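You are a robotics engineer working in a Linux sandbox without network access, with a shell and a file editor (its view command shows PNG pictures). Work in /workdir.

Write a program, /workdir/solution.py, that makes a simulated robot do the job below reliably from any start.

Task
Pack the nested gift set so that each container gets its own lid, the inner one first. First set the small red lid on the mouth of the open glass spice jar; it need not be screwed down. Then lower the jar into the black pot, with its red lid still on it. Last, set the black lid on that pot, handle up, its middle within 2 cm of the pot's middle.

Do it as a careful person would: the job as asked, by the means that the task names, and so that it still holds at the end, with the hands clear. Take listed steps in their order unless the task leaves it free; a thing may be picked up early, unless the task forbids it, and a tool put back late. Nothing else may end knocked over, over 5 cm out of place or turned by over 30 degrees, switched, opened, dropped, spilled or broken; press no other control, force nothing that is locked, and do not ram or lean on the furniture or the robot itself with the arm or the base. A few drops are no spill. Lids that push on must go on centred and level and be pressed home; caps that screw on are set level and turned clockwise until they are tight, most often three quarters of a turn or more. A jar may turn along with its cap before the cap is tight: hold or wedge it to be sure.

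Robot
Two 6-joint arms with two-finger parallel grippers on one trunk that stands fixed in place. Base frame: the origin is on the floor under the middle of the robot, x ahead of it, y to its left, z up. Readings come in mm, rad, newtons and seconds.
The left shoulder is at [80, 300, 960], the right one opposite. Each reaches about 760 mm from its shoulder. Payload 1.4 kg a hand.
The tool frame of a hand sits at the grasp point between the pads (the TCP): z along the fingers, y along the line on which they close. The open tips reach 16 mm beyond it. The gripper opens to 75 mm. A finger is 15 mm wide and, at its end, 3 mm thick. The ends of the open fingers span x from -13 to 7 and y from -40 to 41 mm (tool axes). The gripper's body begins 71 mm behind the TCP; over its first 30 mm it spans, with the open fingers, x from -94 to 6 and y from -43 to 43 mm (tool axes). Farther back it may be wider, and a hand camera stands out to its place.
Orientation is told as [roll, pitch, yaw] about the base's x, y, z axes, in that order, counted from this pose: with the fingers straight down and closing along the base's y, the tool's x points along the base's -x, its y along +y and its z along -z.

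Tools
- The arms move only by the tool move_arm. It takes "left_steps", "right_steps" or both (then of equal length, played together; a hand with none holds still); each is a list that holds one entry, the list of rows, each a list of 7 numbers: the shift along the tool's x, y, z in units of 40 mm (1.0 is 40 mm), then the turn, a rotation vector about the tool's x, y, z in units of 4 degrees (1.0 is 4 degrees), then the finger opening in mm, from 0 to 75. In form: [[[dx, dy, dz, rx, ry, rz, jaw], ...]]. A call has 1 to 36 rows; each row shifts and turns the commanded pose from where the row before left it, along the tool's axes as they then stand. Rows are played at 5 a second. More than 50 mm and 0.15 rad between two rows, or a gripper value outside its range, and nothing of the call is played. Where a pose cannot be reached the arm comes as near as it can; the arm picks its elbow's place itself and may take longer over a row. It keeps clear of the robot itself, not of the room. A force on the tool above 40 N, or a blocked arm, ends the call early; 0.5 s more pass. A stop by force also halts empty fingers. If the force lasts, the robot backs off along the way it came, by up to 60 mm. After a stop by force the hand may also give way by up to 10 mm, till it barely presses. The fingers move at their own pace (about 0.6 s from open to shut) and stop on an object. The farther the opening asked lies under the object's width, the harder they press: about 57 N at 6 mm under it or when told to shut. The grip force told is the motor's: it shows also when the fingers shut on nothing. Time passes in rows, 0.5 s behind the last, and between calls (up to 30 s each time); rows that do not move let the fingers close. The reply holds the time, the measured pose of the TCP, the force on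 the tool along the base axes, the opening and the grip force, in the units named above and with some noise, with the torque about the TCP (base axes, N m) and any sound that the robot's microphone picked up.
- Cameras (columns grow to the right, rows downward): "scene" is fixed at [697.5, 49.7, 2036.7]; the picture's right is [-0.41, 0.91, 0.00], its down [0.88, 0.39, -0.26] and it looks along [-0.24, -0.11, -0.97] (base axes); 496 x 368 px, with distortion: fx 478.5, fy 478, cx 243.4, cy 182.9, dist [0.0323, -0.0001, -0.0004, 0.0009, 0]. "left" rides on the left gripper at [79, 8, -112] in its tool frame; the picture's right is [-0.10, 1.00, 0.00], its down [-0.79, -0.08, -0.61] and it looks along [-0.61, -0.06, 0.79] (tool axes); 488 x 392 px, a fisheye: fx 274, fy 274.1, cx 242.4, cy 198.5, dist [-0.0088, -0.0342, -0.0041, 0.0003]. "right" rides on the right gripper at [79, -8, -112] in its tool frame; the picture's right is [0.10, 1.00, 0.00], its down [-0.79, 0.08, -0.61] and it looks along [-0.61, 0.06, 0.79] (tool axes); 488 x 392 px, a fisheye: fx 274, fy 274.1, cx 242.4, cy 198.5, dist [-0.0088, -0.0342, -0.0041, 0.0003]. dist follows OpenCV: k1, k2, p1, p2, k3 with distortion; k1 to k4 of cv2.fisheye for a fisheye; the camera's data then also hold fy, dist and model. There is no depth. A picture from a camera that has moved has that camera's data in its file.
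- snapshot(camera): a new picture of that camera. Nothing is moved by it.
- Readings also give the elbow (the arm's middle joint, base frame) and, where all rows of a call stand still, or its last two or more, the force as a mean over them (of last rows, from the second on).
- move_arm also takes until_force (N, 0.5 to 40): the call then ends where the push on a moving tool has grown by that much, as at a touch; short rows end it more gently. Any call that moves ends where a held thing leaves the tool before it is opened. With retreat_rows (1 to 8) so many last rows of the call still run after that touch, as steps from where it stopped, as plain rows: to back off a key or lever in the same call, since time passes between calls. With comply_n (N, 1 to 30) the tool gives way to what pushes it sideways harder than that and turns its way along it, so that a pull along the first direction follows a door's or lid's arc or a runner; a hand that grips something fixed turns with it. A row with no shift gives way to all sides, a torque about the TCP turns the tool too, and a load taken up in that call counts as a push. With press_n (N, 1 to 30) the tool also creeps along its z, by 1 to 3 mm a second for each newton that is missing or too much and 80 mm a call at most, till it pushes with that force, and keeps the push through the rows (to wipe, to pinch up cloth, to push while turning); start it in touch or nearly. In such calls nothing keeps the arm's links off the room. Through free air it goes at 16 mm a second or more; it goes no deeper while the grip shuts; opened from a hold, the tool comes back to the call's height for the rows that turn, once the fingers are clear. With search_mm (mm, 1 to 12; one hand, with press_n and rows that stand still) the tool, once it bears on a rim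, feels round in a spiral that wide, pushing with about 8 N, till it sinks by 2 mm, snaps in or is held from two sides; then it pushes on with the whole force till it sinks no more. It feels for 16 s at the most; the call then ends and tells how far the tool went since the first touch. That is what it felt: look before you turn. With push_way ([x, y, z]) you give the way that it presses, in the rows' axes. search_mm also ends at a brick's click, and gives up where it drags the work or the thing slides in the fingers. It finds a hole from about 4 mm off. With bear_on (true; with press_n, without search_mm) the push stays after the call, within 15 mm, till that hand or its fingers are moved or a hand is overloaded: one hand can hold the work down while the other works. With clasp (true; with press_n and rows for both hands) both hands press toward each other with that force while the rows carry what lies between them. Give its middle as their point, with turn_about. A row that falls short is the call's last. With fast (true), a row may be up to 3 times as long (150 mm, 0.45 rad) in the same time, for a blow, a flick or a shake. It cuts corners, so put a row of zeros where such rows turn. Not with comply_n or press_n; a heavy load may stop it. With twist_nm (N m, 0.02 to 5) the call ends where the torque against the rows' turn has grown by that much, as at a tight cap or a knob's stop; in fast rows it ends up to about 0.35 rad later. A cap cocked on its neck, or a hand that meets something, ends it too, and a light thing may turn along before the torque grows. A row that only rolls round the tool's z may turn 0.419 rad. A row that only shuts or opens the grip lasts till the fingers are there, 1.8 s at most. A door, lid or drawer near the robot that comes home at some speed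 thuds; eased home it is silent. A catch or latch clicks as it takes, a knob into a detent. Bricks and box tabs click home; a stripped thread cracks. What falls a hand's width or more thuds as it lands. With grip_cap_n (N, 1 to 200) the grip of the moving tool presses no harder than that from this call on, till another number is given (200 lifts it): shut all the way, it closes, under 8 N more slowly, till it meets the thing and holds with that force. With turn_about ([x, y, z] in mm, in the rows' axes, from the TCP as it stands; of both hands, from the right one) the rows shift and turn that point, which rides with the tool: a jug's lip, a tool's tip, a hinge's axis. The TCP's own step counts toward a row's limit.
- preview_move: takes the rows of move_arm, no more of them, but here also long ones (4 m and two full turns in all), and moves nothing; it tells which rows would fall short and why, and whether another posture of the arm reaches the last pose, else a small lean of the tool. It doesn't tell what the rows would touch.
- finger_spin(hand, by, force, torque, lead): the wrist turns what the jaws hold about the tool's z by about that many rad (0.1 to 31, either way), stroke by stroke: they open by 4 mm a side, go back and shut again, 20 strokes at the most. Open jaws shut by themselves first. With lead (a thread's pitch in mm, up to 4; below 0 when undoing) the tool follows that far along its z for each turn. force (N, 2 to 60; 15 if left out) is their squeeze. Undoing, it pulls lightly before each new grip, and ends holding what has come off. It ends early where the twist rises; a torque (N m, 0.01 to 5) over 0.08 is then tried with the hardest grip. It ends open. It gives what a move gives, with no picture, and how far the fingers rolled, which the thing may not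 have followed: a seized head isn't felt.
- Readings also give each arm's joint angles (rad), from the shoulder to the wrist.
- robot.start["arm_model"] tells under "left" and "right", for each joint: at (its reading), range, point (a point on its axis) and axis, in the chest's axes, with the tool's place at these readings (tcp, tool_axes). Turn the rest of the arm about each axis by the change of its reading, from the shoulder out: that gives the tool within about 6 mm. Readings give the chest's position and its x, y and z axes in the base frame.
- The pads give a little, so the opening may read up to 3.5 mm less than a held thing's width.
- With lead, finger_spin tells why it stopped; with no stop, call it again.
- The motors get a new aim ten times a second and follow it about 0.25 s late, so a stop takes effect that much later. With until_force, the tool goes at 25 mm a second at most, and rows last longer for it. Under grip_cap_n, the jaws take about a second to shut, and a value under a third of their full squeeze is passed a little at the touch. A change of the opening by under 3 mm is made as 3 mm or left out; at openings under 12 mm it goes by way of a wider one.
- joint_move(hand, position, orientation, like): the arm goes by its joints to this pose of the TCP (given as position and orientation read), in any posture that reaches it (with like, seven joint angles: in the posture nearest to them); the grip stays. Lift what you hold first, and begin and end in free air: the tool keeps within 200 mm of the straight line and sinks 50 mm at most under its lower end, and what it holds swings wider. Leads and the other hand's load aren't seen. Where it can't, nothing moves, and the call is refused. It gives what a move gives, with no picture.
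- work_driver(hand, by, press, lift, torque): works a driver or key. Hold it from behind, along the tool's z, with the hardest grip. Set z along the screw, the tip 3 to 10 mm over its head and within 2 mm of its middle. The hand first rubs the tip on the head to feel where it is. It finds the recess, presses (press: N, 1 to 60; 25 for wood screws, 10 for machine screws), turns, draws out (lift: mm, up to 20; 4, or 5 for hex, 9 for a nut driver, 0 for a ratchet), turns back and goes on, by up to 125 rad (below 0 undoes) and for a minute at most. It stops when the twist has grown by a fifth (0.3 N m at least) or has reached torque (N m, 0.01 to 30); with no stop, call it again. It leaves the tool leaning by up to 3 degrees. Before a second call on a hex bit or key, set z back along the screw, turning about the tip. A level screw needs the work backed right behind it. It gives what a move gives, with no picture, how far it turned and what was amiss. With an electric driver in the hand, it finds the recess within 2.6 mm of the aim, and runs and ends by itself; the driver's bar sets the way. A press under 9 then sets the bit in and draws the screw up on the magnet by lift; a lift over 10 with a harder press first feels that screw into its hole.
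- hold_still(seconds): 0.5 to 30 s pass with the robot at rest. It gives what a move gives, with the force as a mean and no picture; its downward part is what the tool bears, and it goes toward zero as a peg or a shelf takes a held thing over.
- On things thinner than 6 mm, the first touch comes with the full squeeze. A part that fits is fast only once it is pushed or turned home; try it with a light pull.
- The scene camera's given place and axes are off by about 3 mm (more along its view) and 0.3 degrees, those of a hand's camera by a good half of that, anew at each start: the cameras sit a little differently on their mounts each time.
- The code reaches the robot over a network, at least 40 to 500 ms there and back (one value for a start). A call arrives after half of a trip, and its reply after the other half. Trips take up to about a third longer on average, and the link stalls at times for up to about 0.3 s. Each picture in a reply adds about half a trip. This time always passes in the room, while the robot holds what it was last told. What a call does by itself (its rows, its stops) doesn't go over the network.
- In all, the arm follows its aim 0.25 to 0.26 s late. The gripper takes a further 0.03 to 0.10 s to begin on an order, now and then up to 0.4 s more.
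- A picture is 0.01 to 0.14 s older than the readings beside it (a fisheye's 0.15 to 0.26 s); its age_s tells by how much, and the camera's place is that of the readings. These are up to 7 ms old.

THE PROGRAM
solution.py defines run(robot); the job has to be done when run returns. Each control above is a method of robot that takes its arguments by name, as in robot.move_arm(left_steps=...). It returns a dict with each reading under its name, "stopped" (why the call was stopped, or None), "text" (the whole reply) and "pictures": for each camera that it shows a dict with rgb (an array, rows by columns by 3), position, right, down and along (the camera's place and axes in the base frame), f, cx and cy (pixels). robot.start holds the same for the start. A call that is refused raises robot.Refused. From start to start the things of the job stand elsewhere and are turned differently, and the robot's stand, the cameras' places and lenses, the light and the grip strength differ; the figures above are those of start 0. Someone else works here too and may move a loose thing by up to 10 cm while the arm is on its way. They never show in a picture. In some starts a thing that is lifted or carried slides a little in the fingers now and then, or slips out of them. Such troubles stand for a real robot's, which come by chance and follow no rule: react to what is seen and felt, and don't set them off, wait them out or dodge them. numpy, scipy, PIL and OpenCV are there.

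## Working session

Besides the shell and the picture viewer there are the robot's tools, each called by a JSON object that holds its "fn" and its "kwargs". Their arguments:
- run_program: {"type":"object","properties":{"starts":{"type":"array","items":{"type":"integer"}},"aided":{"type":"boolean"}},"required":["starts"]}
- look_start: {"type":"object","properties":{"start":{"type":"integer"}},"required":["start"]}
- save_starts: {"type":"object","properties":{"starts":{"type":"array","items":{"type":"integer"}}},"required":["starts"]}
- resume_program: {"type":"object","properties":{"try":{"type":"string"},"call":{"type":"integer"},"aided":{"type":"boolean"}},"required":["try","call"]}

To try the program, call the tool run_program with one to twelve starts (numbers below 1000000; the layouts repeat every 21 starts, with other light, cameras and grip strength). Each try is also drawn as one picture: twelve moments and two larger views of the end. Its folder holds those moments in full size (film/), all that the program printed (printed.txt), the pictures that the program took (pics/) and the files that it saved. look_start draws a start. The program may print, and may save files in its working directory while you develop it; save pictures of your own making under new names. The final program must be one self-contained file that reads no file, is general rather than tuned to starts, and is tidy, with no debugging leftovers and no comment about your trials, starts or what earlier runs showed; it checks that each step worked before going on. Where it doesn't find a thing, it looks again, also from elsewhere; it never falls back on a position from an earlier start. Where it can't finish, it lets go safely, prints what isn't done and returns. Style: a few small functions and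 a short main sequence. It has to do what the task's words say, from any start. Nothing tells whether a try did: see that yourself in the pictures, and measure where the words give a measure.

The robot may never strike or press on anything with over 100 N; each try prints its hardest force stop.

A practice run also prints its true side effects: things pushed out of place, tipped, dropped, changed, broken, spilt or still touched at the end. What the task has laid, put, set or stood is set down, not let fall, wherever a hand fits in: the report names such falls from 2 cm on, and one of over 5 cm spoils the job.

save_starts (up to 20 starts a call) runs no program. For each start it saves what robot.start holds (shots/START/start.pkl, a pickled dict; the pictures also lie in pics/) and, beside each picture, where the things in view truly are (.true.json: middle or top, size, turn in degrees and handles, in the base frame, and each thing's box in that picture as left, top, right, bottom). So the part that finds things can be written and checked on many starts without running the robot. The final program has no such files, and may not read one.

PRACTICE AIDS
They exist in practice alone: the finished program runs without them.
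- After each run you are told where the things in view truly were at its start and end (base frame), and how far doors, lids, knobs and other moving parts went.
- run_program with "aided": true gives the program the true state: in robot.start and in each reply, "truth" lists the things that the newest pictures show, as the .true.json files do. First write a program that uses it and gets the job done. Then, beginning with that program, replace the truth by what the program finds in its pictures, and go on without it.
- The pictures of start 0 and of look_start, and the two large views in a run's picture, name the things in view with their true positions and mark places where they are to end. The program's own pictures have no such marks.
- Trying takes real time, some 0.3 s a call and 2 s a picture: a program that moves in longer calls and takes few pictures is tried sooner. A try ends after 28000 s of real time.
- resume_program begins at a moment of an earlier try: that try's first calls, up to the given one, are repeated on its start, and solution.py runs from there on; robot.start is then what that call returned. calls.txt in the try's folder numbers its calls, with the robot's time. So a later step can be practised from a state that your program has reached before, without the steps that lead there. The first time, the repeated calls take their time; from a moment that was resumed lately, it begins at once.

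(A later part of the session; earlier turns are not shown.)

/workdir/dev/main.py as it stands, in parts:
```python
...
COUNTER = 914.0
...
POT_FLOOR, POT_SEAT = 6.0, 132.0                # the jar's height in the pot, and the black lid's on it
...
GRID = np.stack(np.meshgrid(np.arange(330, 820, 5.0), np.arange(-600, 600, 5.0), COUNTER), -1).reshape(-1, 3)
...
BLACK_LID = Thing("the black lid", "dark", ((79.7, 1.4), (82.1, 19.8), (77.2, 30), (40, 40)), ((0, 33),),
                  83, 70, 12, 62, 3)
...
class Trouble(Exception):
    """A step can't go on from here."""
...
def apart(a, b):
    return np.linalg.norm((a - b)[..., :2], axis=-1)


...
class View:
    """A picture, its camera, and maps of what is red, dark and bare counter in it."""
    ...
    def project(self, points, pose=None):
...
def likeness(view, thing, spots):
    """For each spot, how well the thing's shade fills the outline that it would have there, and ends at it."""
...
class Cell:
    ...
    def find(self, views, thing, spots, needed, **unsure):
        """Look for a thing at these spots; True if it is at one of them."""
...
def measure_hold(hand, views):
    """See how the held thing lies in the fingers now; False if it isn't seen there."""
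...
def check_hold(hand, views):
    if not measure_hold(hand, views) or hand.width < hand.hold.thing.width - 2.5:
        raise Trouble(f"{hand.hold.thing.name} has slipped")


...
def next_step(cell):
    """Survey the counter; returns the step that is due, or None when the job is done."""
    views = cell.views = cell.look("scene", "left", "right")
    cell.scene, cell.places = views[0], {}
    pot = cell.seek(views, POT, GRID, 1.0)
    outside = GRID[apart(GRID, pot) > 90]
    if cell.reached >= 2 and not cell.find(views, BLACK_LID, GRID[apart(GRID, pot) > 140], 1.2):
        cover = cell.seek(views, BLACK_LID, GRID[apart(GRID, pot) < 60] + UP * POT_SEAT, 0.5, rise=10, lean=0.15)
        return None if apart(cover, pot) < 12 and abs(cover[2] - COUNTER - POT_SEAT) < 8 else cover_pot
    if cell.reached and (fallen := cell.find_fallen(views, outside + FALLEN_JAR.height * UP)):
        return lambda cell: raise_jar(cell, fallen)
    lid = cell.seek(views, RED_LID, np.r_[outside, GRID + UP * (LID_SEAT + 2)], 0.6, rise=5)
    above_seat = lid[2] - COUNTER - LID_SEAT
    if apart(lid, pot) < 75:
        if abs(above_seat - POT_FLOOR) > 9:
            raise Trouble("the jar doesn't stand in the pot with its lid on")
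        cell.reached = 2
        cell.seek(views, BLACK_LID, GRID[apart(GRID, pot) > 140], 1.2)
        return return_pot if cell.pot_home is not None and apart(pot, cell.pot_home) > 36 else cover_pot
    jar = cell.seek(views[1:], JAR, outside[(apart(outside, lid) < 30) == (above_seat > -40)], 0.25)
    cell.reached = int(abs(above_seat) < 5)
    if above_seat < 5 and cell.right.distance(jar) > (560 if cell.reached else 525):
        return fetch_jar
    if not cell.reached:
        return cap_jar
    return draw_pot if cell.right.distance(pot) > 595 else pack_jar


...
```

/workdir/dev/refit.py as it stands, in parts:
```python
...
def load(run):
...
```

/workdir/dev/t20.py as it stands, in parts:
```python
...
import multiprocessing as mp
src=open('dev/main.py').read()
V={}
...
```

```bash
cd /workdir && python - <<'E'
import glob,re
for f in sorted(glob.glob('runs/050_*/notes.txt')+glob.glob('runs/033_*/notes.txt')+glob.glob('runs/036_*/notes.txt')):
    L=[l for l in open(f) if 'ask [' not in l]
    for i,l in enumerate(L):
        if 'fit the black lid' in l and i+1<len(L) and ' hold ' in L[i+1]:
            z=float(re.findall(r'-?\d+\.?\d*',l.split('lid')[1])[3])
            if z>1000: print(f.split('/')[1], l.strip()[l.strip().find('lid')+4:], '||', L[i+1].strip().split('hold')[1])
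E
```

```text
036_start206 3 [ 562.8   13.4 1084.2] moved [ 4.5 -4.  -0.6] lean [-9.   4.8] q 0.55 | err [9.3 1.4 2.6] tilt 9 ||  [59.7  1.5 38.1] -> [59.   0.2 44.5] 58.32 -> 49.62 w 11.60
036_start206 3 [ 565.4   13.6 1069.1] moved [ 1.9 -0.9  7.1] lean [-5.3  2.1] q 0.58 | err [9.1 0.8 3.9] tilt 6 ||  [53.6 -2.  33. ] -> [53.4 -1.9 35.2] 60.34 -> 55.02 w 11.60
036_start206 3 [ 560.6   16.4 1087.9] moved [-0.5 -1.8  6.7] lean [-4.   1.5] q 0.69 | err [9.1 0.3 3.8] tilt 4 ||  [53.4 -1.9 35.2] -> [52.5 -3.7 35.3] 55.02 -> 55.07 w 11.60
036_start212 3 [ 474.2  -64.9 1079.1] moved [2.  0.3 4.6] lean [-4.2  2.8] q 0.58 | err [4.7 3.8 2. ] tilt 3 ||  [49.6 -0.2 38.8] -> [54.9  1.3 44.1] 52.12 -> 50.17 w 11.50
036_start213 3 [ 499.5  -26.5 1092.8] moved [-3.1 -2.6  7.4] lean [-3.6  2.5] q 0.78 | err [ 4.3 -6.9  3.7] tilt 3 ||  [58.1  0.5 42.8] -> [52.4 -3.5 38.1] 53.03 -> 52.98 w 11.60
036_start214 3 [ 476.9   17.9 1084.2] moved [ 0.5 -0.7  3.9] lean [-2.7  0.8] q 0.58 | err [2.3 2.4 0.1] tilt 2 ||  [40.7 -0.1 44. ] -> [40.2 -0.4 44.7] 44.14 -> 44.89 w 11.60
036_start215 1 [ 659.8  269.1 1031.5] moved [-0.2  0.1  2. ] lean [-3.2  0.4] q 0.76 | err [-2.2 -0.7  1.4] tilt 2 ||  [48.9 -0.8 39. ] -> [49.  -0.7 38.8] 52.10 -> 51.76 w 11.60
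036_start216 3 [ 560.4  -15.4 1089.2] moved [ 3.8 -2.7  7.5] lean [-1.6  0.7] q 0.53 | err [5.4 7.1 0.2] tilt 4 ||  [62.7  1.  33. ] -> [57.7  0.7 35.9] 67.07 -> 65.36 w 11.80
036_start217 3 [ 435.8  -35.7 1085.1] moved [ 3.5 -3.7  7.8] lean [-1.3  1. ] q 0.54 | err [ 1.1 -2.1  1.1] tilt 2 ||  [42.9 -1.3 46.4] -> [39.6 -1.7 50.2] 43.78 -> 45.00 w 11.80
036_start218 3 [ 467.7   -5.6 1083.9] moved [ 2.  -4.9 -1.5] lean [-4.   1.3] q 0.70 | err [4.2 1.2 3.8] tilt 4 ||  [59.1 -3.  41.9] -> [57.5 -5.8 46.4] 52.18 -> 48.31 w 11.50
036_start219 3 [ 577.1  -81.1 1081. ] moved [-1.2  0.5  0.2] lean [-1.2  1.6] q 0.82 | err [ 4.3 -5.1  2. ] tilt 1 ||  [65.2 -0.1 29.7] -> [65.4 -0.4 28.4] 64.54 -> 68.90 w 11.50
036_start219 1 [ 558.7  -66.5 1055.3] moved [ 1.8 -0.6  7. ] lean [ 2.3 -4.8] q 0.45 | err [ 4.1 -5.4  4.1] tilt 6 ||  [65.4 -0.4 28.4] -> [58.3  0.1 26.9] 68.90 -> 67.99 w 11.50
036_start219 1 [ 551.5  -62.6 1056.6] moved [-2.4  0.3  5.7] lean [ 5. -5.] q 0.42 | err [ 4.6 -5.7  4.3] tilt 5 ||  [58.3  0.1 26.9] -> [59.5 -1.1 25.1] 67.99 -> 71.13 w 11.50
036_start219 1 [ 544.9  -55.9 1055.1] moved [2.4 0.1 0.6] lean [ 2.6 -3.8] q 0.44 | err [ 6.4 -6.3  3. ] tilt 2 ||  [59.5 -1.1 25.1] -> [60.1  0.4 27.3] 71.13 -> 71.54 w 11.50
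036_start219 1 [ 531.2  -48.1 1055.6] moved [-2.3  0.2  0.4] lean [ 3.5 -3.8] q 0.48 | err [ 5.3 -5.5  2.5] tilt 2 ||  [60.1  0.4 27.3] -> [60.5 -0.9 25.4] 71.54 -> 72.03 w 11.50
036_start219 3 [ 576.   -80.8 1089.2] moved [-1.  -1.5  4.5] lean [-0.9  0.8] q 0.80 | err [ 5.4 -4.3  3.2] tilt 2 ||  [62.4 -1.  29.2] -> [60.  -2.7 28.4] 64.32 -> 69.51 w 11.50
036_start220 3 [ 582.5  -26.9 1090.2] moved [-0.9 -2.1  6.8] lean [-2.4  0.9] q 0.59 | err [-5.  -2.4  2.1] tilt 3 ||  [62.4 -1.2 30.5] -> [57.9 -3.5 29.1] 64.25 -> 65.96 w 11.80
036_start224 3 [ 524.3  -60.8 1096.7] moved [-0.2 -2.  10.5] lean [-4.   1.7] q 0.50 | err [3.9 3.2 0.6] tilt 5 ||  [60.5  2.5 36. ] -> [54.1  0.8 34.2] 60.19 -> 61.61 w 11.50
036_start227 3 [ 564.9    7.2 1082.3] moved [ 5.1 -5.   5. ] lean [-7.6  4.9] q 0.63 | err [ 2.2 -3.9  2.9] tilt 8 ||  [57.   1.9 39.7] -> [57.9  0.1 48.1] 55.06 -> 50.82 w 11.20
050_start0 3 [ 603.9   -9.4 1086.1] moved [ 3.4 -0.7  4.3] lean [-3.1  2. ] q 0.76 | err [ 3.  -7.2  2. ] tilt 3 ||  [57.6  0.1 30.1] -> [58.1  1.2 33.7] 66.08 -> 65.07 w 11.60
050_start135 3 [ 562.5  -60.  1095.6] moved [-4.8 -0.7  1.6] lean [-1.9  3.8] q 0.82 | err [ 0.4 13.4  0.5] tilt 3 ||  [64.6  1.3 31.2] -> [64.3 -2.1 27.3] 63.34 -> 66.41 w 11.70
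050_start156 3 [ 564.   -67.8 1094.1] moved [-2.8  3.3  7. ] lean [-1.   2.1] q 0.69 | err [1.4 4.5 1. ] tilt 2 ||  [64.6  5.2 34.6] -> [61.4  6.2 28.9] 62.88 -> 68.11 w 11.80
050_start158 3 [ 475.5  -33.  1084.7] moved [ 2.5 -1.9  5.4] lean [-0.6  3.4] q 0.47 | err [6.1 9.1 0.7] tilt 3 ||  [62.6 -1.3 30.4] -> [63.7 -1.2 34.4] 66.04 -> 63.08 w 11.50
050_start19 3 [ 619.6   30.1 1088.3] moved [-0.9 -0.7  7.5] lean [-1.6 -1.4] q 0.46 | err [ 2.6 -2.8  1.3] tilt 3 ||  [62.   1.7 30.3] -> [58.9  0.6 28.6] 66.75 -> 68.99 w 11.70
050_start2 3 [ 474.9  -70.3 1091.6] moved [3.5 0.6 9.5] lean [-1.6  1.8] q 0.65 | err [3.9 1.8 3.6] tilt 2 ||  [48.8  1.7 39.9] -> [44.6  4.5 39.7] 50.66 -> 54.24 w 11.80
050_start215 3 [ 499.1  -27.  1082. ] moved [-1.4  2.4  9.5] lean [-2.7  2.4] q 0.83 | err [-1.5  0.5  2. ] tilt 2 ||  [49.8 -0.8 40.1] -> [51.8  0.3 38.4] 50.70 -> 50.40 w 11.60
050_start219 3 [ 575.9  -74.9 1094.9] moved [-0.7  2.   4.9] lean [-1.1 -0.5] q 0.82 | err [ 5.2 -5.3  3.9] tilt 2 ||  [64.5 -0.2 31. ] -> [62.4  1.  28.4] 64.26 -> 70.46 w 11.50
050_start219 3 [ 568.5  -75.5 1080.4] moved [ 2.6 -1.2  3.9] lean [-3.3 -2.2] q 0.78 | err [ 3.5 -6.8  3.3] tilt 3 ||  [62.4  1.  28.4] -> [57.7  1.5 29.7] 70.46 -> 67.61 w 11.50
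050_start227 3 [ 552.2   10.4 1091.8] moved [-4.6 -3.7  8.8] lean [-4.   1.5] q 0.75 | err [ 2.8 -2.7  2.7] tilt 3 ||  [57.6  2.9 43.3] -> [54.5 -2.6 39. ] 53.42 -> 55.57 w 11.60
050_start30 3 [ 561.7  -63.8 1093.3] moved [-2.1  1.9  8.7] lean [-2.1  2.1] q 0.72 | err [-5.6  4.5  3.3] tilt 3 ||  [64.2 -0.8 29.4] -> [60.7 -0.5 25.2] 63.31 -> 67.13 w 11.80
050_start56 3 [ 516.2  -54.2 1070.2] moved [ 1.8  1.8 -6.6] lean [ -9.3 -10.3] q 0.32 | err [ -4.4  -4.5 -16.8] tilt 4 ||  [59.6  2.4 36. ] -> [70.8  4.9 41.7] 61.39 -> 63.78 w 11.60
050_start56 1 [ 508.6  -55.1 1041.7] moved [-2.9 -1.5 11.5] lean [-1.1 -3.3] q 0.47 | err [-5.1  0.9 -5.4] tilt 1 ||  [70.8  4.9 41.7] -> [61.3  1.9 35. ] 63.78 -> 62.93 w 11.60
050_start56 3 [ 517.7  -55.5 1072.2] moved [ 4.3 -0.3 -6.3] lean [-12.2 -10.1] q 0.46 | err [ -6.7  -5.7 -12.2] tilt 5 ||  [62.7  0.9 31.6] -> [78.   3.3 42.3] 62.36 -> 62.45 w 11.60
050_start74 3 [ 476.4  -49.6 1086.5] moved [6.1 2.3 5. ] lean [ 1.6 -2.4] q 0.28 | err [ 3.4 -8.1  2.5] tilt 2 ||  [55.4 -0.3 26.2] -> [55.4 -0.3 26.2] 67.05 -> 67.05 w 11.50
050_start74 1 [ 471.6  -48.6 1085. ] moved [1.3 3.3 3.4] lean [ 2.4 -4.4] q 0.39 | err [-0.9 -8.3  0.9] tilt 2 ||  [55.4 -0.3 26.2] -> [60.   3.  26.9] 67.05 -> 71.42 w 11.50
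050_start74 3 [ 475.7  -50.  1087.4] moved [4.7 0.8 7.2] lean [ 0.2 -0.9] q 0.38 | err [ 0.9 -9.5  2.4] tilt 1 ||  [57.2  0.1 25.2] -> [56.8  3.7 28.3] 66.77 -> 66.97 w 11.50
```

```bash
cd /workdir && python - <<'E'
p='dev/main.py'
s=open(p).read()
def rep(a,b):
    global s
    assert s.count(a)==1,(a,s.count(a))
    s=s.replace(a,b)
rep('''    if not measure_hold(hand, views) or hand.width < hand.hold.thing.width - 2.5:
        raise Trouble(f"{hand.hold.thing.name} has slipped")
''','''    """The held thing has to be felt in the fingers and, but for the black lid that blends with the pot, seen there."""
    thing, seen = hand.hold.thing, measure_hold(hand, views)
    if hand.width < thing.width - 2.5 or not (seen or thing is BLACK_LID):
        raise Trouble(f"{thing.name} has slipped")
''')
rep("abs(cover[2] - COUNTER - POT_SEAT) < 8 else","abs(cover[2] - COUNTER - POT_SEAT) < 11 else")
open(p,'w').write(s)
E
awk 'length>120 {print FILENAME": "FNR": "$0}' dev/main.py; cp dev/main.py dev/main_v10.py; cp dev/main.py solution.py; python -c "import solution"
```

```text
(no output)
```

{"fn": "run_program", "kwargs": {"starts": [230,231,232,233,234,235,236,237,238,239,240,241], "aided": false}}

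```text
start 230: the program ran to its end; ended at 450 s after 369 calls; force stops 0; side effects: none; picture: runs/051_start230/film.png
truly, at the start (base frame, mm): lid middle [560.0, -220.0, 923.0], turned -90.0 degrees; paprika jar middle [698.0, -144.0, 964.0], turned 128.0 degrees; black pot middle [469.0, -3.0, 983.0], turned 143.0 degrees; black pot lid middle [530.0, 395.0, 949.0], turned -106.0 degrees
truly, at the end (base frame, mm): black pot middle [469.0, -3.0, 983.0], turned 143.0 degrees; black pot lid middle [467.0, -4.0, 1084.0], turned 143.0 degrees

start 231: the program ran to its end; ended at 564 s after 472 calls; force stops 0; side effects: none; picture: runs/051_start231/film.png
truly, at the start (base frame, mm): lid middle [510.0, -270.0, 923.0], turned -90.0 degrees; paprika jar middle [660.0, -295.0, 964.0], turned 3.0 degrees; black pot middle [596.0, 0.0, 983.0], turned 175.0 degrees; black pot lid middle [570.0, 275.0, 949.0], turned -20.0 degrees
truly, at the end (base frame, mm): black pot middle [568.0, -9.0, 983.0], turned 158.0 degrees; black pot lid middle [565.0, -10.0, 1085.0], turned -31.0 degrees

start 232: the program ran to its end; ended at 574 s after 380 calls; force stops 0; side effects: none; picture: runs/051_start232/film.png
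truly, at the start (base frame, mm): lid middle [510.0, -270.0, 923.0], turned -90.0 degrees; paprika jar middle [635.0, -165.0, 964.0], turned -174.0 degrees; black pot middle [433.0, -41.0, 983.0], turned -6.0 degrees; black pot lid middle [560.0, 241.0, 949.0], turned -39.0 degrees
truly, at the end (base frame, mm): black pot middle [433.0, -41.0, 983.0], turned -6.0 degrees; black pot lid middle [432.0, -40.0, 1081.0], turned -43.0 degrees

start 233: the program ran to its end; ended at 356 s after 349 calls; force stops 0; side effects: none; picture: runs/051_start233/film.png
truly, at the start (base frame, mm): lid middle [510.0, -270.0, 923.0], turned -90.0 degrees; paprika jar middle [650.0, -195.0, 964.0], turned -142.0 degrees; black pot middle [465.0, -69.0, 983.0], turned 127.0 degrees; black pot lid middle [431.0, 226.0, 949.0], turned -135.0 degrees
truly, at the end (base frame, mm): black pot middle [465.0, -69.0, 983.0], turned 127.0 degrees; black pot lid middle [468.0, -75.0, 1085.0], turned 137.0 degrees

start 234: the program ran to its end; ended at 417 s after 372 calls; force stops 0; side effects: none; picture: runs/051_start234/film.png
truly, at the start (base frame, mm): lid middle [510.0, -270.0, 923.0], turned -90.0 degrees; paprika jar middle [669.0, -261.0, 964.0], turned -142.0 degrees; black pot middle [493.0, -15.0, 983.0], turned -2.0 degrees; black pot lid middle [547.0, 324.0, 949.0], turned -62.0 degrees
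truly, at the end (base frame, mm): black pot middle [493.0, -15.0, 983.0], turned -2.0 degrees; black pot lid middle [493.0, -17.0, 1084.0], turned -37.0 degrees

start 235: the program ran to its end; ended at 356 s after 372 calls; force stops 0; side effects: none; picture: runs/051_start235/film.png
truly, at the start (base frame, mm): lid middle [510.0, -270.0, 923.0], turned -90.0 degrees; paprika jar middle [635.0, -188.0, 964.0], turned 123.0 degrees; black pot middle [472.0, 16.0, 983.0], turned -150.0 degrees; black pot lid middle [597.0, 299.0, 949.0], turned 1.0 degrees
truly, at the end (base frame, mm): black pot middle [472.0, 16.0, 983.0], turned -150.0 degrees; black pot lid middle [472.0, 15.0, 1081.0], turned -35.0 degrees

start 236: the program ran to its end; ended at 384 s after 381 calls; force stops 0; side effects: none; picture: runs/051_start236/film.png
truly, at the start (base frame, mm): lid middle [560.0, -220.0, 923.0], turned -90.0 degrees; paprika jar middle [699.0, -269.0, 964.0], turned -116.0 degrees; black pot middle [498.0, -27.0, 983.0], turned -108.0 degrees; black pot lid middle [668.0, 270.0, 949.0], turned -16.0 degrees
truly, at the end (base frame, mm): black pot middle [498.0, -27.0, 983.0], turned -108.0 degrees; black pot lid middle [498.0, -27.0, 1081.0], turned -37.0 degrees
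Trouble: the black lid isn't where it was.

start 237: the program ran to its end; ended at 396 s after 402 calls; force stops 0; side effects: none; picture: runs/051_start237/film.png
truly, at the start (base frame, mm): lid middle [510.0, -270.0, 923.0], turned -90.0 degrees; paprika jar middle [571.0, -159.0, 964.0], turned -29.0 degrees; black pot middle [574.0, -6.0, 983.0], turned -88.0 degrees; black pot lid middle [434.0, 237.0, 949.0], turned 92.0 degrees
truly, at the end (base frame, mm): black pot middle [555.0, -17.0, 983.0], turned -89.0 degrees; black pot lid middle [555.0, -20.0, 1085.0], turned 148.0 degrees

start 238: the program ran to its end; ended at 580 s after 462 calls; force stops 0; side effects: none; picture: runs/051_start238/film.png
truly, at the start (base frame, mm): lid middle [510.0, -220.0, 923.0], turned -90.0 degrees; paprika jar middle [586.0, -282.0, 964.0], turned -10.0 degrees; black pot middle [434.0, -29.0, 983.0], turned -113.0 degrees; black pot lid middle [564.0, 308.0, 949.0], turned 177.0 degrees
truly, at the end (base frame, mm): black pot middle [434.0, -29.0, 983.0], turned -113.0 degrees; black pot lid middle [432.0, -30.0, 1081.0], turned 139.0 degrees

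start 239: the program ran to its end; ended at 372 s after 364 calls; force stops 0; side effects: none; picture: runs/051_start239/film.png
truly, at the start (base frame, mm): lid middle [560.0, -270.0, 923.0], turned -90.0 degrees; paprika jar middle [593.0, -194.0, 964.0], turned 132.0 degrees; black pot middle [460.0, -2.0, 983.0], turned 172.0 degrees; black pot lid middle [645.0, 284.0, 949.0], turned 126.0 degrees
truly, at the end (base frame, mm): black pot middle [460.0, -2.0, 983.0], turned 172.0 degrees; black pot lid middle [456.0, -4.0, 1085.0], turned 143.0 degrees

start 240: the program ran to its end; ended at 453 s after 380 calls; force stops 0; side effects: none; picture: runs/051_start240/film.png
truly, at the start (base frame, mm): lid middle [510.0, -270.0, 923.0], turned -90.0 degrees; paprika jar middle [605.0, -333.0, 964.0], turned 151.0 degrees; black pot middle [563.0, -70.0, 983.0], turned -167.0 degrees; black pot lid middle [549.0, 270.0, 949.0], turned -158.0 degrees
truly, at the end (base frame, mm): black pot middle [563.0, -70.0, 983.0], turned -167.0 degrees; black pot lid middle [568.0, -74.0, 1086.0], turned 144.0 degrees

start 241: the program ran to its end; ended at 460 s after 475 calls; force stops 0; side effects: none; picture: runs/051_start241/film.png
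truly, at the start (base frame, mm): lid middle [510.0, -270.0, 923.0], turned -90.0 degrees; paprika jar middle [684.0, -229.0, 964.0], turned 156.0 degrees; black pot middle [582.0, -22.0, 983.0], turned 141.0 degrees; black pot lid middle [539.0, 309.0, 949.0], turned -94.0 degrees
truly, at the end (base frame, mm): black pot middle [569.0, -28.0, 983.0], turned 137.0 degrees; black pot lid middle [570.0, -32.0, 1085.0], turned 148.0 degrees
```

```bash
cd /workdir; ls runs/051_start230 runs/051_start230/film; ls runs/051_start230/pics | head -80 | tr '\n' ' '; cat runs/051_start230/calls.txt | tail -5
```

```text
runs/051_start230:
calls.txt
film
film.png
pics
printed.txt
solution.py

runs/051_start230/film:
00_0s.png
01_17s.png
02_51s.png
03_75s.png
04_110s.png
05_137s.png
06_191s.png
07_238s.png
08_308s.png
09_369s.png
10_429s.png
11_450s.png
000_left.json 000_left.png 000_right.json 000_right.png 000_scene.json 000_scene.png 009_scene.json 009_scene.png 010_left.json 010_left.png 011_right.json 011_right.png 016_right.json 016_right.png 023_right.json 023_right.png 070_right.json 070_right.png 077_right.json 077_right.png 108_scene.json 108_scene.png 109_left.json 109_left.png 110_right.json 110_right.png 115_right.json 115_right.png 119_right.json 119_right.png 138_right.json 138_right.png 142_right.json 142_right.png 150_right.json 150_right.png 163_right.json 163_right.png 187_right.json 187_right.png 210_right.json 210_right.png 236_scene.json 236_scene.png 237_left.json 237_left.png 238_right.json 238_right.png 242_right.json 242_right.png 246_right.json 246_right.png 276_right.json 276_right.png 280_right.json 280_right.png 291_scene.json 291_scene.png 292_left.json 292_left.png 293_right.json 293_right.png 351_scene.json 351_scene.png 352_left.json 352_left.png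 353_right.json 353_right.png 357_scene.json 357_scene.png 358_left.json 358_left.png 359_right.json 359_right.png 363_scene.json 363_scene.png 364_left.json 364_left.png 365_right.json 365_right.png 365 448.0 s move_arm
366 449.0 s move_arm
367 449.3 s snapshot
368 449.7 s snapshot
369 450.2 s snapshot
```

View /workdir/runs/051_start231/film.png

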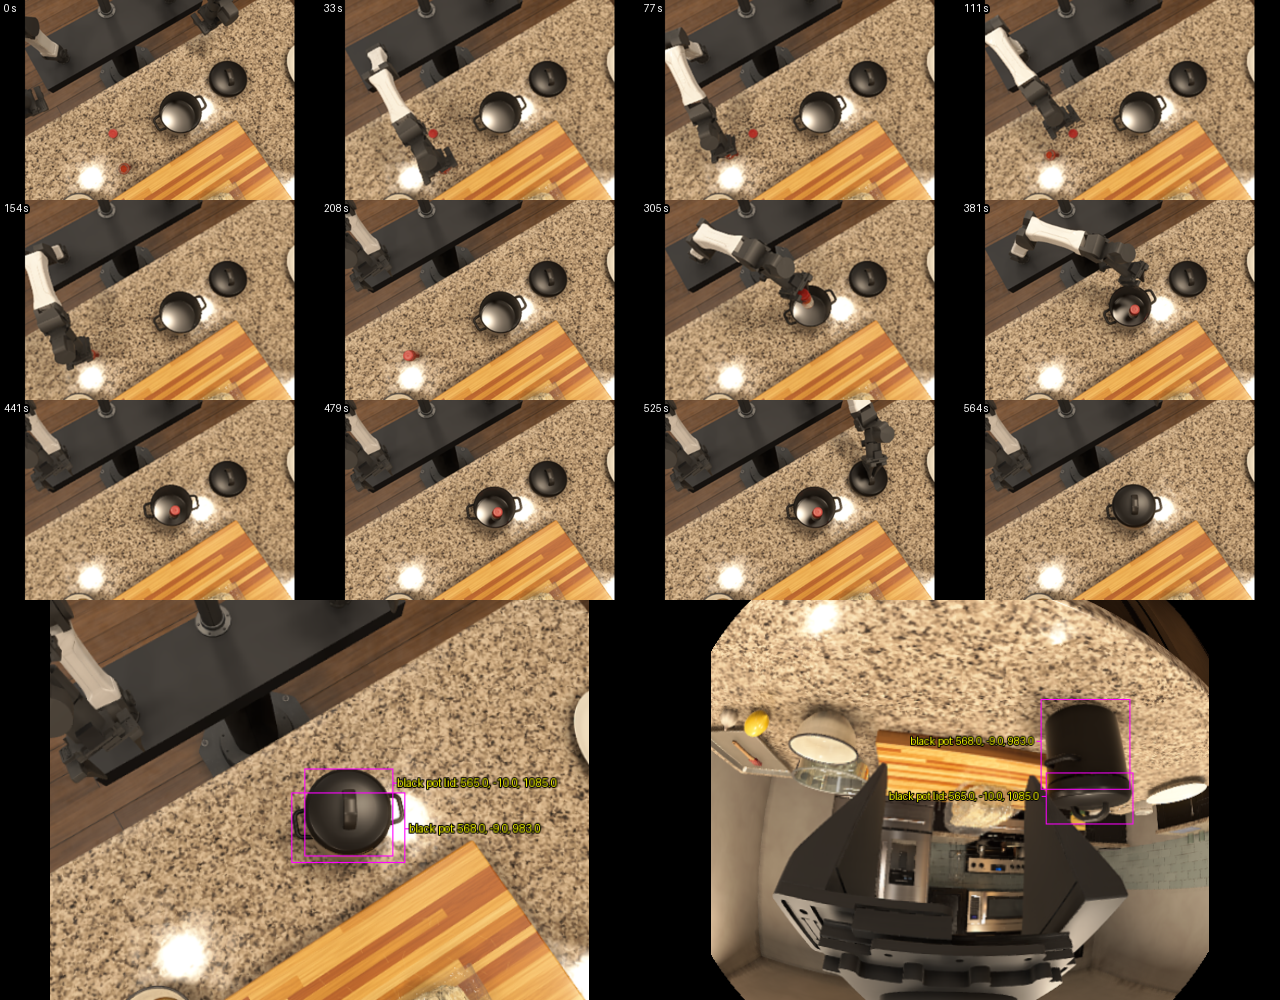

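```bash
cd /workdir && cat > dev/sheet.py <<'E'
"""For each try of a run: the capped jar (hand view), the open pot just before covering, and the end."""
import sys, glob, json, os, re
import numpy as np, cv2
from PIL import Image
sys.path.insert(0, 'dev')
import main as M
def view(f):
    d = json.load(open(f[:-4] + '.json')); d['rgb'] = np.array(Image.open(f).convert('RGB')); return M.View(d), d['rgb']
def crop(v, rgb, p, r, size=210):
    c = v.project(np.array(p, float))
    return cv2.resize(cv2.getRectSubPix(rgb, (2 * r, 2 * r), (float(c[0]), float(c[1]))), (size, size), interpolation=cv2.INTER_CUBIC)
tiles = []
for d in sorted(glob.glob(f'runs/{sys.argv[1]}_start*')):
    S = sorted(glob.glob(d + '/pics/*_scene.png'))
    last, rgb = view(S[-1])
    pot = M.GRID[M.likeness(last, M.POT, M.GRID).argmax()]
    end = crop(last, rgb, pot + [0, 0, 130], 60)
    pre = None
    for f in S[::-1]:
        v, im = view(f)
        spots = M.GRID[M.apart(M.GRID, pot) < 70] + M.UP * 96
        s = M.likeness(v, M.RED_LID, spots)
        if s.max() > 0.35:
            pre = crop(v, im, pot + [0, 0, 100], 60); cv2.putText(pre, os.path.basename(f)[:3], (150, 205), 0, 0.6, (255, 255, 0), 2); break
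    if pre is None: pre = np.zeros_like(end)
    t = np.hstack([pre, end]); cv2.putText(t, d.split('start')[1], (3, 18), 0, 0.7, (0, 255, 255), 2); tiles.append(t)
while len(tiles) % 3: tiles.append(np.zeros_like(tiles[0]))
Image.fromarray(np.vstack([np.hstack(tiles[i:i + 3]) for i in range(0, len(tiles), 3)])).save('/tmp/sheet.png')
E
python dev/sheet.py 051; cat runs/051_*/printed.txt
```

```text
Trouble: the black lid isn't where it was.
```

View /tmp/sheet.png

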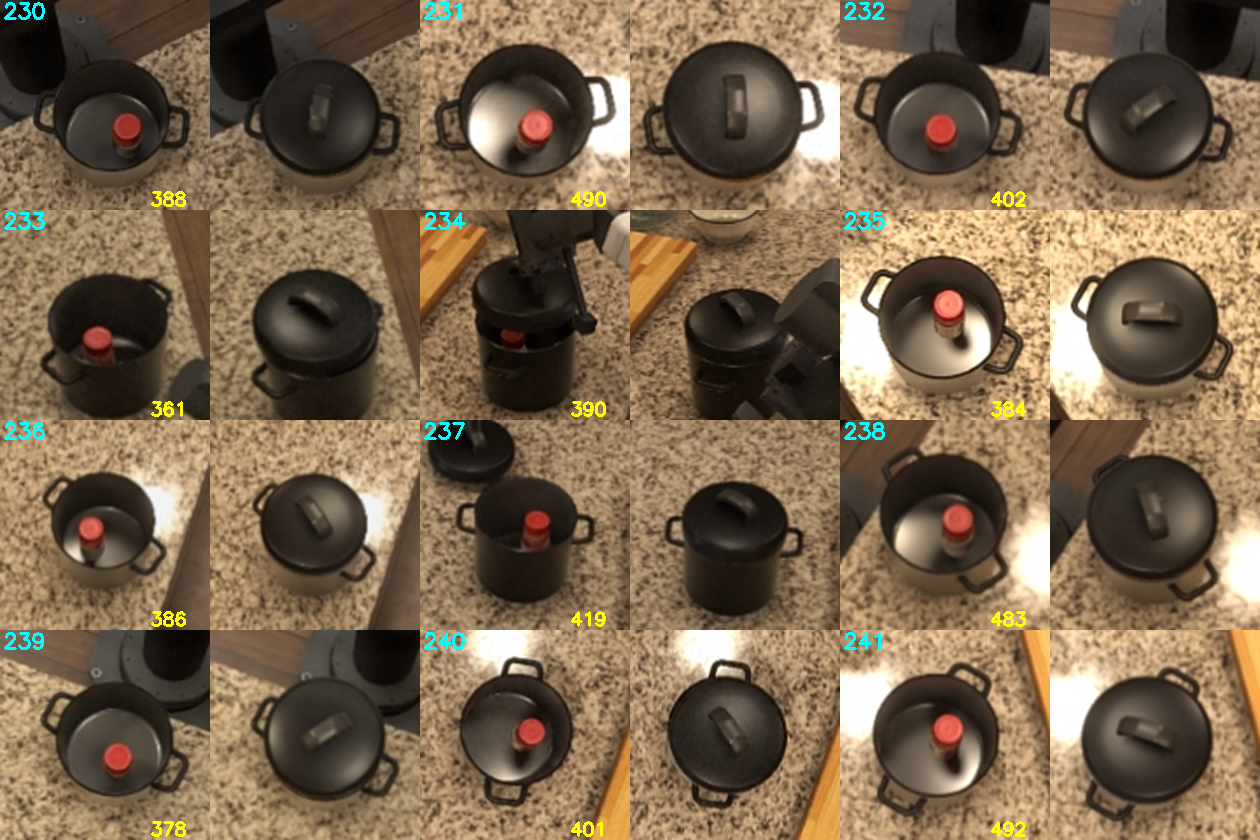

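{"fn": "run_program", "kwargs": {"starts": [242,243,244,245,246,247,248,249,250,261,271,282], "aided": false}}

```text
start 242: the program ran to its end; ended at 477 s after 350 calls; force stops 0; side effects: none; picture: runs/052_start242/film.png
truly, at the start (base frame, mm): lid middle [560.0, -320.0, 923.0], turned -90.0 degrees; paprika jar middle [692.0, -388.0, 964.0], turned -105.0 degrees; black pot middle [472.0, -41.0, 983.0], turned 98.0 degrees; black pot lid middle [690.0, 274.0, 949.0], turned -66.0 degrees
truly, at the end (base frame, mm): black pot middle [472.0, -41.0, 983.0], turned 98.0 degrees; black pot lid middle [470.0, -42.0, 1081.0], turned -39.0 degrees

start 243: the program ran to its end; ended at 423 s after 341 calls; force stops 0; side effects: none; picture: runs/052_start243/film.png
truly, at the start (base frame, mm): lid middle [560.0, -270.0, 923.0], turned -90.0 degrees; paprika jar middle [667.0, -164.0, 964.0], turned 34.0 degrees; black pot middle [473.0, -84.0, 983.0], turned -69.0 degrees; black pot lid middle [645.0, 254.0, 949.0], turned 67.0 degrees
truly, at the end (base frame, mm): black pot middle [473.0, -84.0, 983.0], turned -69.0 degrees; black pot lid middle [471.0, -84.0, 1084.0], turned -43.0 degrees

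start 244: the program ran to its end; ended at 685 s after 665 calls; force stops 0; side effects: none; picture: runs/052_start244/film.png
truly, at the start (base frame, mm): lid middle [510.0, -270.0, 923.0], turned -90.0 degrees; paprika jar middle [693.0, -126.0, 964.0], turned -176.0 degrees; black pot middle [448.0, -115.0, 983.0], turned -64.0 degrees; black pot lid middle [507.0, 226.0, 949.0], turned 161.0 degrees
truly, at the end (base frame, mm): black pot middle [448.0, -115.0, 983.0], turned -64.0 degrees; black pot lid middle [448.0, -119.0, 1085.0], turned 132.0 degrees
Trouble: the red lid doesn't go on the jar.

start 245: the program ran to its end; ended at 435 s after 349 calls; force stops 0; side effects: none; picture: runs/052_start245/film.png
truly, at the start (base frame, mm): lid middle [560.0, -270.0, 923.0], turned -90.0 degrees; paprika jar middle [737.0, -302.0, 964.0], turned -53.0 degrees; black pot middle [515.0, -59.0, 983.0], turned 99.0 degrees; black pot lid middle [652.0, 264.0, 949.0], turned 131.0 degrees
truly, at the end (base frame, mm): black pot middle [515.0, -59.0, 983.0], turned 99.0 degrees; black pot lid middle [515.0, -59.0, 1081.0], turned 142.0 degrees

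start 246: the program ran to its end; ended at 493 s after 356 calls; force stops 0; side effects: none; picture: runs/052_start246/film.png
truly, at the start (base frame, mm): lid middle [510.0, -270.0, 923.0], turned -90.0 degrees; paprika jar middle [679.0, -112.0, 964.0], turned 159.0 degrees; black pot middle [448.0, -10.0, 983.0], turned 34.0 degrees; black pot lid middle [460.0, 324.0, 949.0], turned -142.0 degrees
truly, at the end (base frame, mm): black pot middle [448.0, -10.0, 983.0], turned 34.0 degrees; black pot lid middle [446.0, -10.0, 1084.0], turned 141.0 degrees

start 247: the program ran to its end; ended at 412 s after 362 calls; force stops 0; side effects: none; picture: runs/052_start247/film.png
truly, at the start (base frame, mm): lid middle [510.0, -170.0, 923.0], turned -90.0 degrees; paprika jar middle [620.0, -166.0, 964.0], turned -161.0 degrees; black pot middle [453.0, -1.0, 983.0], turned 1.0 degrees; black pot lid middle [528.0, 359.0, 949.0], turned 38.0 degrees
truly, at the end (base frame, mm): black pot middle [453.0, -1.0, 983.0], turned 1.0 degrees; black pot lid middle [456.0, -4.0, 1085.0], turned -37.0 degrees

start 248: the program ran to its end; ended at 603 s after 468 calls; force stops 0; side effects: none; picture: runs/052_start248/film.png
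truly, at the start (base frame, mm): lid middle [510.0, -170.0, 923.0], turned -90.0 degrees; paprika jar middle [625.0, -234.0, 964.0], turned 125.0 degrees; black pot middle [548.0, 20.0, 983.0], turned 124.0 degrees; black pot lid middle [485.0, 299.0, 949.0], turned -69.0 degrees
truly, at the end (base frame, mm): black pot middle [548.0, 20.0, 983.0], turned 124.0 degrees; black pot lid middle [548.0, 17.0, 1085.0], turned -30.0 degrees

start 249: the program ran to its end; ended at 562 s after 574 calls; force stops 0; side effects: none; picture: runs/052_start249/film.png
truly, at the start (base frame, mm): lid middle [560.0, -320.0, 923.0], turned -90.0 degrees; paprika jar middle [608.0, -211.0, 964.0], turned 138.0 degrees; black pot middle [485.0, -11.0, 983.0], turned 95.0 degrees; black pot lid middle [558.0, 309.0, 949.0], turned -158.0 degrees
truly, at the end (base frame, mm): black pot middle [485.0, -11.0, 983.0], turned 95.0 degrees; black pot lid middle [487.0, -13.0, 1085.0], turned 144.0 degrees
Trouble: the right arm stopped short (stopped in row 18 (right hand): the held thing left the tool; the commanded pose is now the measured one).
Trouble: the jar has slipped.
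Trouble: the left arm stopped short (stopped in row 3 (left hand): the held thing left the tool; the commanded pose is now the measured one).
Trouble: the left arm stopped short (stopped in row 6 (left hand): the held thing left the tool; the commanded pose is now the measured one).

start 250: the program ran to its end; ended at 412 s after 351 calls; force stops 0; side effects: none; picture: runs/052_start250/film.png
truly, at the start (base frame, mm): lid middle [510.0, -270.0, 923.0], turned -90.0 degrees; paprika jar middle [565.0, -339.0, 964.0], turned -118.0 degrees; black pot middle [616.0, 33.0, 983.0], turned 172.0 degrees; black pot lid middle [539.0, 325.0, 949.0], turned -19.0 degrees
truly, at the end (base frame, mm): black pot middle [587.0, 20.0, 983.0], turned 159.0 degrees; black pot lid middle [586.0, 19.0, 1081.0], turned -28.0 degrees

start 261: the program ran to its end; ended at 419 s after 405 calls; force stops 0; side effects: none; picture: runs/052_start261/film.png
truly, at the start (base frame, mm): lid middle [510.0, -270.0, 923.0], turned -90.0 degrees; paprika jar middle [605.0, -333.0, 964.0], turned 151.0 degrees; black pot middle [563.0, -70.0, 983.0], turned -167.0 degrees; black pot lid middle [549.0, 270.0, 949.0], turned -158.0 degrees
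truly, at the end (base frame, mm): black pot middle [563.0, -70.0, 983.0], turned -167.0 degrees; black pot lid middle [562.0, -71.0, 1084.0], turned 144.0 degrees
Trouble: the left arm stopped short (stopped in row 1 (left hand): the held thing left the tool; the commanded pose is now the measured one).

start 271: the program ran to its end; ended at 528 s after 486 calls; force stops 0; side effects: none; picture: runs/052_start271/film.png
truly, at the start (base frame, mm): lid middle [510.0, -270.0, 923.0], turned -90.0 degrees; paprika jar middle [565.0, -339.0, 964.0], turned -118.0 degrees; black pot middle [616.0, 33.0, 983.0], turned 172.0 degrees; black pot lid middle [539.0, 325.0, 949.0], turned -19.0 degrees
truly, at the end (base frame, mm): black pot middle [582.0, 44.0, 983.0], turned 163.0 degrees; black pot lid middle [581.0, 44.0, 1084.0], turned -26.0 degrees
Trouble: the jar has slipped.

start 282: the program ran to its end; ended at 402 s after 376 calls; force stops 0; side effects: none; picture: runs/052_start282/film.png
truly, at the start (base frame, mm): lid middle [510.0, -270.0, 923.0], turned -90.0 degrees; paprika jar middle [605.0, -333.0, 964.0], turned 151.0 degrees; black pot middle [563.0, -70.0, 983.0], turned -167.0 degrees; black pot lid middle [549.0, 270.0, 949.0], turned -158.0 degrees
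truly, at the end (base frame, mm): black pot middle [563.0, -70.0, 983.0], turned -167.0 degrees; black pot lid middle [567.0, -72.0, 1085.0], turned 143.0 degrees
Trouble: the jar doesn't get down onto the counter.
```

```bash
cd /workdir; python dev/sheet.py 052; cmp solution.py dev/main.py && cmp solution.py runs/052_start282/solution.py && echo same
```

```text
same
```

View /tmp/sheet.png

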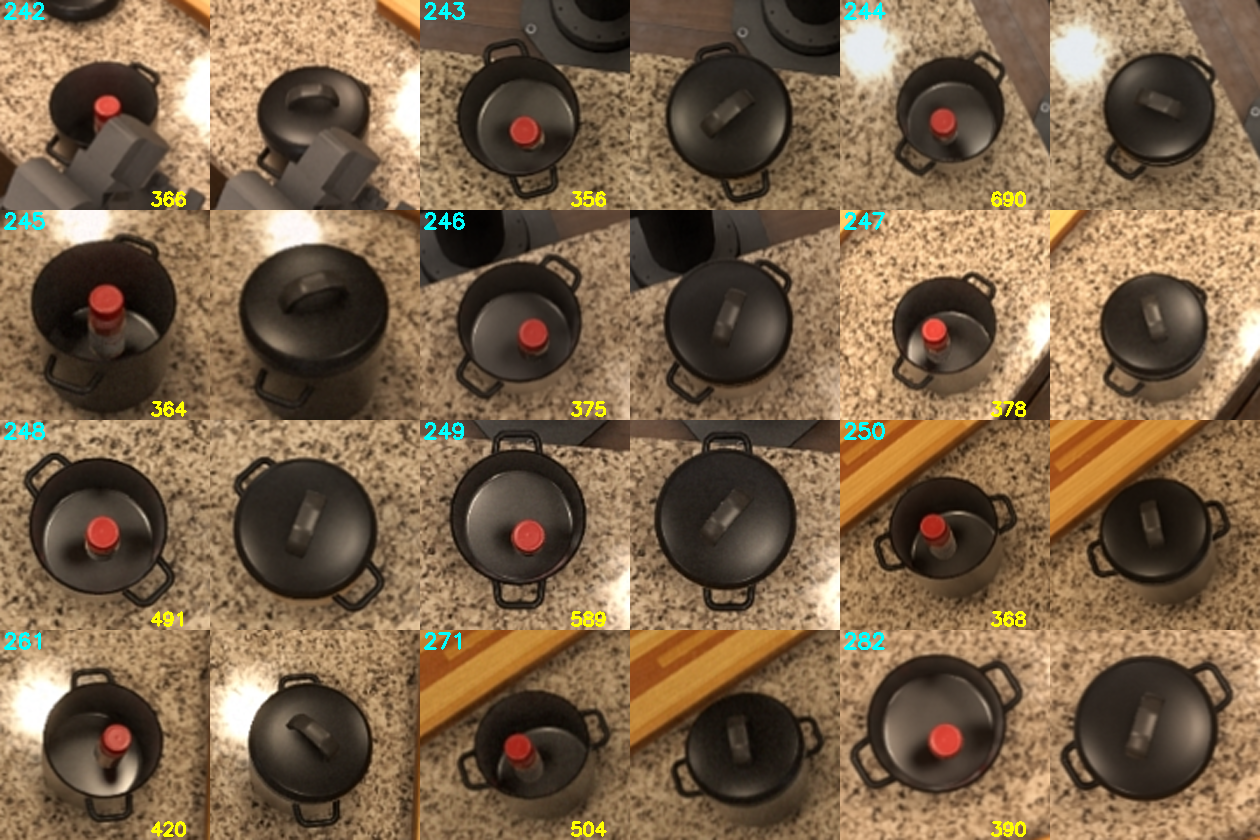

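View /workdir/runs/052_start249/film.png

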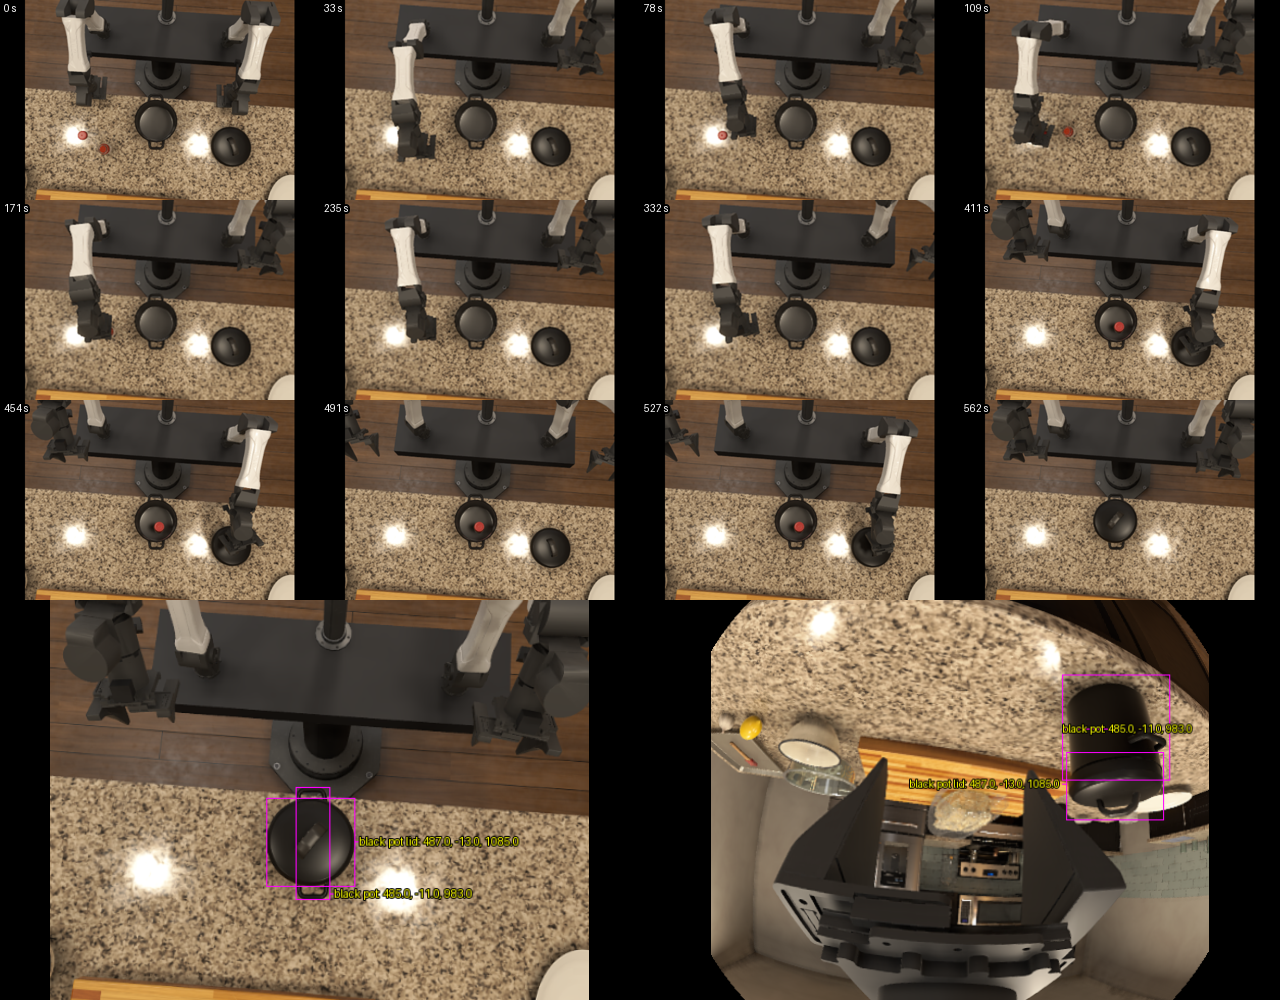

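```bash
cd /workdir && for s in 249 271 282; do echo "== $s"; grep -v -E "move_arm$|snapshot$" runs/052_start$s/calls.txt | head -20; ls runs/052_start$s/pics | grep png | tr '\n' ' '; echo; done; ls runs/051_start236/pics | grep png | tr '\n' ' '
```

```text
== 249
000_left.png 000_right.png 000_scene.png 008_scene.png 009_left.png 010_right.png 015_right.png 020_right.png 065_right.png 069_right.png 102_scene.png 103_left.png 104_right.png 109_right.png 115_right.png 133_right.png 138_right.png 144_right.png 159_right.png 185_right.png 211_right.png 236_scene.png 237_left.png 238_right.png 242_right.png 247_right.png 278_right.png 281_right.png 289_scene.png 290_left.png 291_right.png 295_right.png 298_right.png 329_right.png 332_right.png 333_right.png 343_scene.png 344_left.png 345_right.png 349_right.png 352_right.png 383_right.png 386_right.png 391_scene.png 392_left.png 393_right.png 452_scene.png 453_left.png 454_right.png 458_scene.png 459_left.png 460_right.png 464_scene.png 465_left.png 466_right.png 485_scene.png 486_left.png 487_right.png 496_scene.png 497_left.png 498_right.png 502_scene.png 503_left.png 504_right.png 508_scene.png 509_left.png 510_right.png 530_scene.png 531_left.png 532_right.png 536_scene.png 537_left.png 538_right.png 549_scene.png 550_left.png 551_right.png 555_scene.png 556_left.png 557_right.png 561_scene.png 562_left.png 563_right.png 583_scene.png 584_left.png 585_right.png 589_scene.png 590_left.png 591_right.png 594_scene.png 595_left.png 596_right.png 611_scene.png 612_left.png 613_right.png 
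== 271
000_left.png 000_right.png 000_scene.png 008_scene.png 009_left.png 010_right.png 015_right.png 020_right.png 038_right.png 042_right.png 050_right.png 066_right.png 092_right.png 118_right.png 146_scene.png 147_left.png 148_right.png 156_scene.png 157_left.png 158_right.png 174_scene.png 175_left.png 176_right.png 180_right.png 185_right.png 217_right.png 221_right.png 235_scene.png 236_left.png 237_right.png 238_right.png 274_scene.png 275_left.png 276_right.png 282_scene.png 283_left.png 284_right.png 300_scene.png 301_left.png 302_right.png 306_right.png 311_right.png 341_right.png 345_right.png 351_scene.png 352_left.png 353_right.png 410_scene.png 411_left.png 412_right.png 418_scene.png 419_left.png 420_right.png 438_scene.png 439_left.png 440_right.png 447_scene.png 448_left.png 449_right.png 462_scene.png 463_left.png 464_right.png 468_scene.png 469_left.png 470_right.png 474_scene.png 475_left.png 476_right.png 496_scene.png 497_left.png 498_right.png 504_scene.png 505_left.png 506_right.png 509_scene.png 510_left.png 511_right.png 523_scene.png 524_left.png 525_right.png 
== 282
000_left.png 000_right.png 000_scene.png 008_scene.png 009_left.png 010_right.png 015_right.png 020_right.png 064_right.png 068_right.png 084_right.png 102_scene.png 103_left.png 104_right.png 109_right.png 114_right.png 135_right.png 138_right.png 144_right.png 158_right.png 184_right.png 208_right.png 234_scene.png 235_left.png 236_right.png 240_right.png 245_right.png 281_right.png 286_right.png 293_scene.png 294_left.png 295_right.png 348_scene.png 349_left.png 350_right.png 354_scene.png 355_left.png 356_right.png 360_scene.png 361_left.png 362_right.png 382_scene.png 383_left.png 384_right.png 390_scene.png 391_left.png 392_right.png 395_scene.png 396_left.png 397_right.png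 411_scene.png 412_left.png 413_right.png 
000_left.png 000_right.png 000_scene.png 008_scene.png 009_left.png 010_right.png 015_right.png 020_right.png 069_right.png 074_right.png 107_scene.png 108_left.png 109_right.png 114_right.png 119_right.png 136_right.png 139_right.png 147_right.png 160_right.png 185_right.png 211_scene.png 212_left.png 213_right.png 217_right.png 222_right.png 252_right.png 255_right.png 266_scene.png 267_left.png 268_right.png 323_scene.png 324_left.png 325_right.png 329_scene.png 330_left.png 331_right.png 336_scene.png 337_left.png 338_right.png 342_scene.png 343_left.png 344_right.png 348_scene.png 349_left.png 350_right.png 358_scene.png 359_left.png 360_right.png 380_scene.png 381_left.png 382_right.png 386_scene.png 387_left.png 388_right.png 391_scene.png 392_left.png 393_right.png 414_scene.png 415_left.png 416_right.png 
```

```bash
cd /workdir && python - <<'E'
from PIL import Image, ImageDraw
import numpy as np
L=[('052_start249',x) for x in ('281_right','291_right','332_right','345_right')]+[('052_start271',x) for x in ('221_right','237_right','238_right','276_right')]+[('052_start282',x) for x in ('068_right','084_right','104_right')]+[('051_start236',x) for x in ('266_scene','323_scene','329_scene','336_scene','342_scene')]
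W,H=340,270
im=Image.new('RGB',(4*W,4*H))
for i,(r,f) in enumerate(L):
    t=Image.open(f'runs/{r}/pics/{f}.png').convert('RGB').resize((W,H)); ImageDraw.Draw(t).text((3,3),r[-3:]+' '+f,fill=(0,255,255)); im.paste(t,(i%4*W,i//4*H))
im.save('/tmp/a.png')
E
```

```text
(no output)
```

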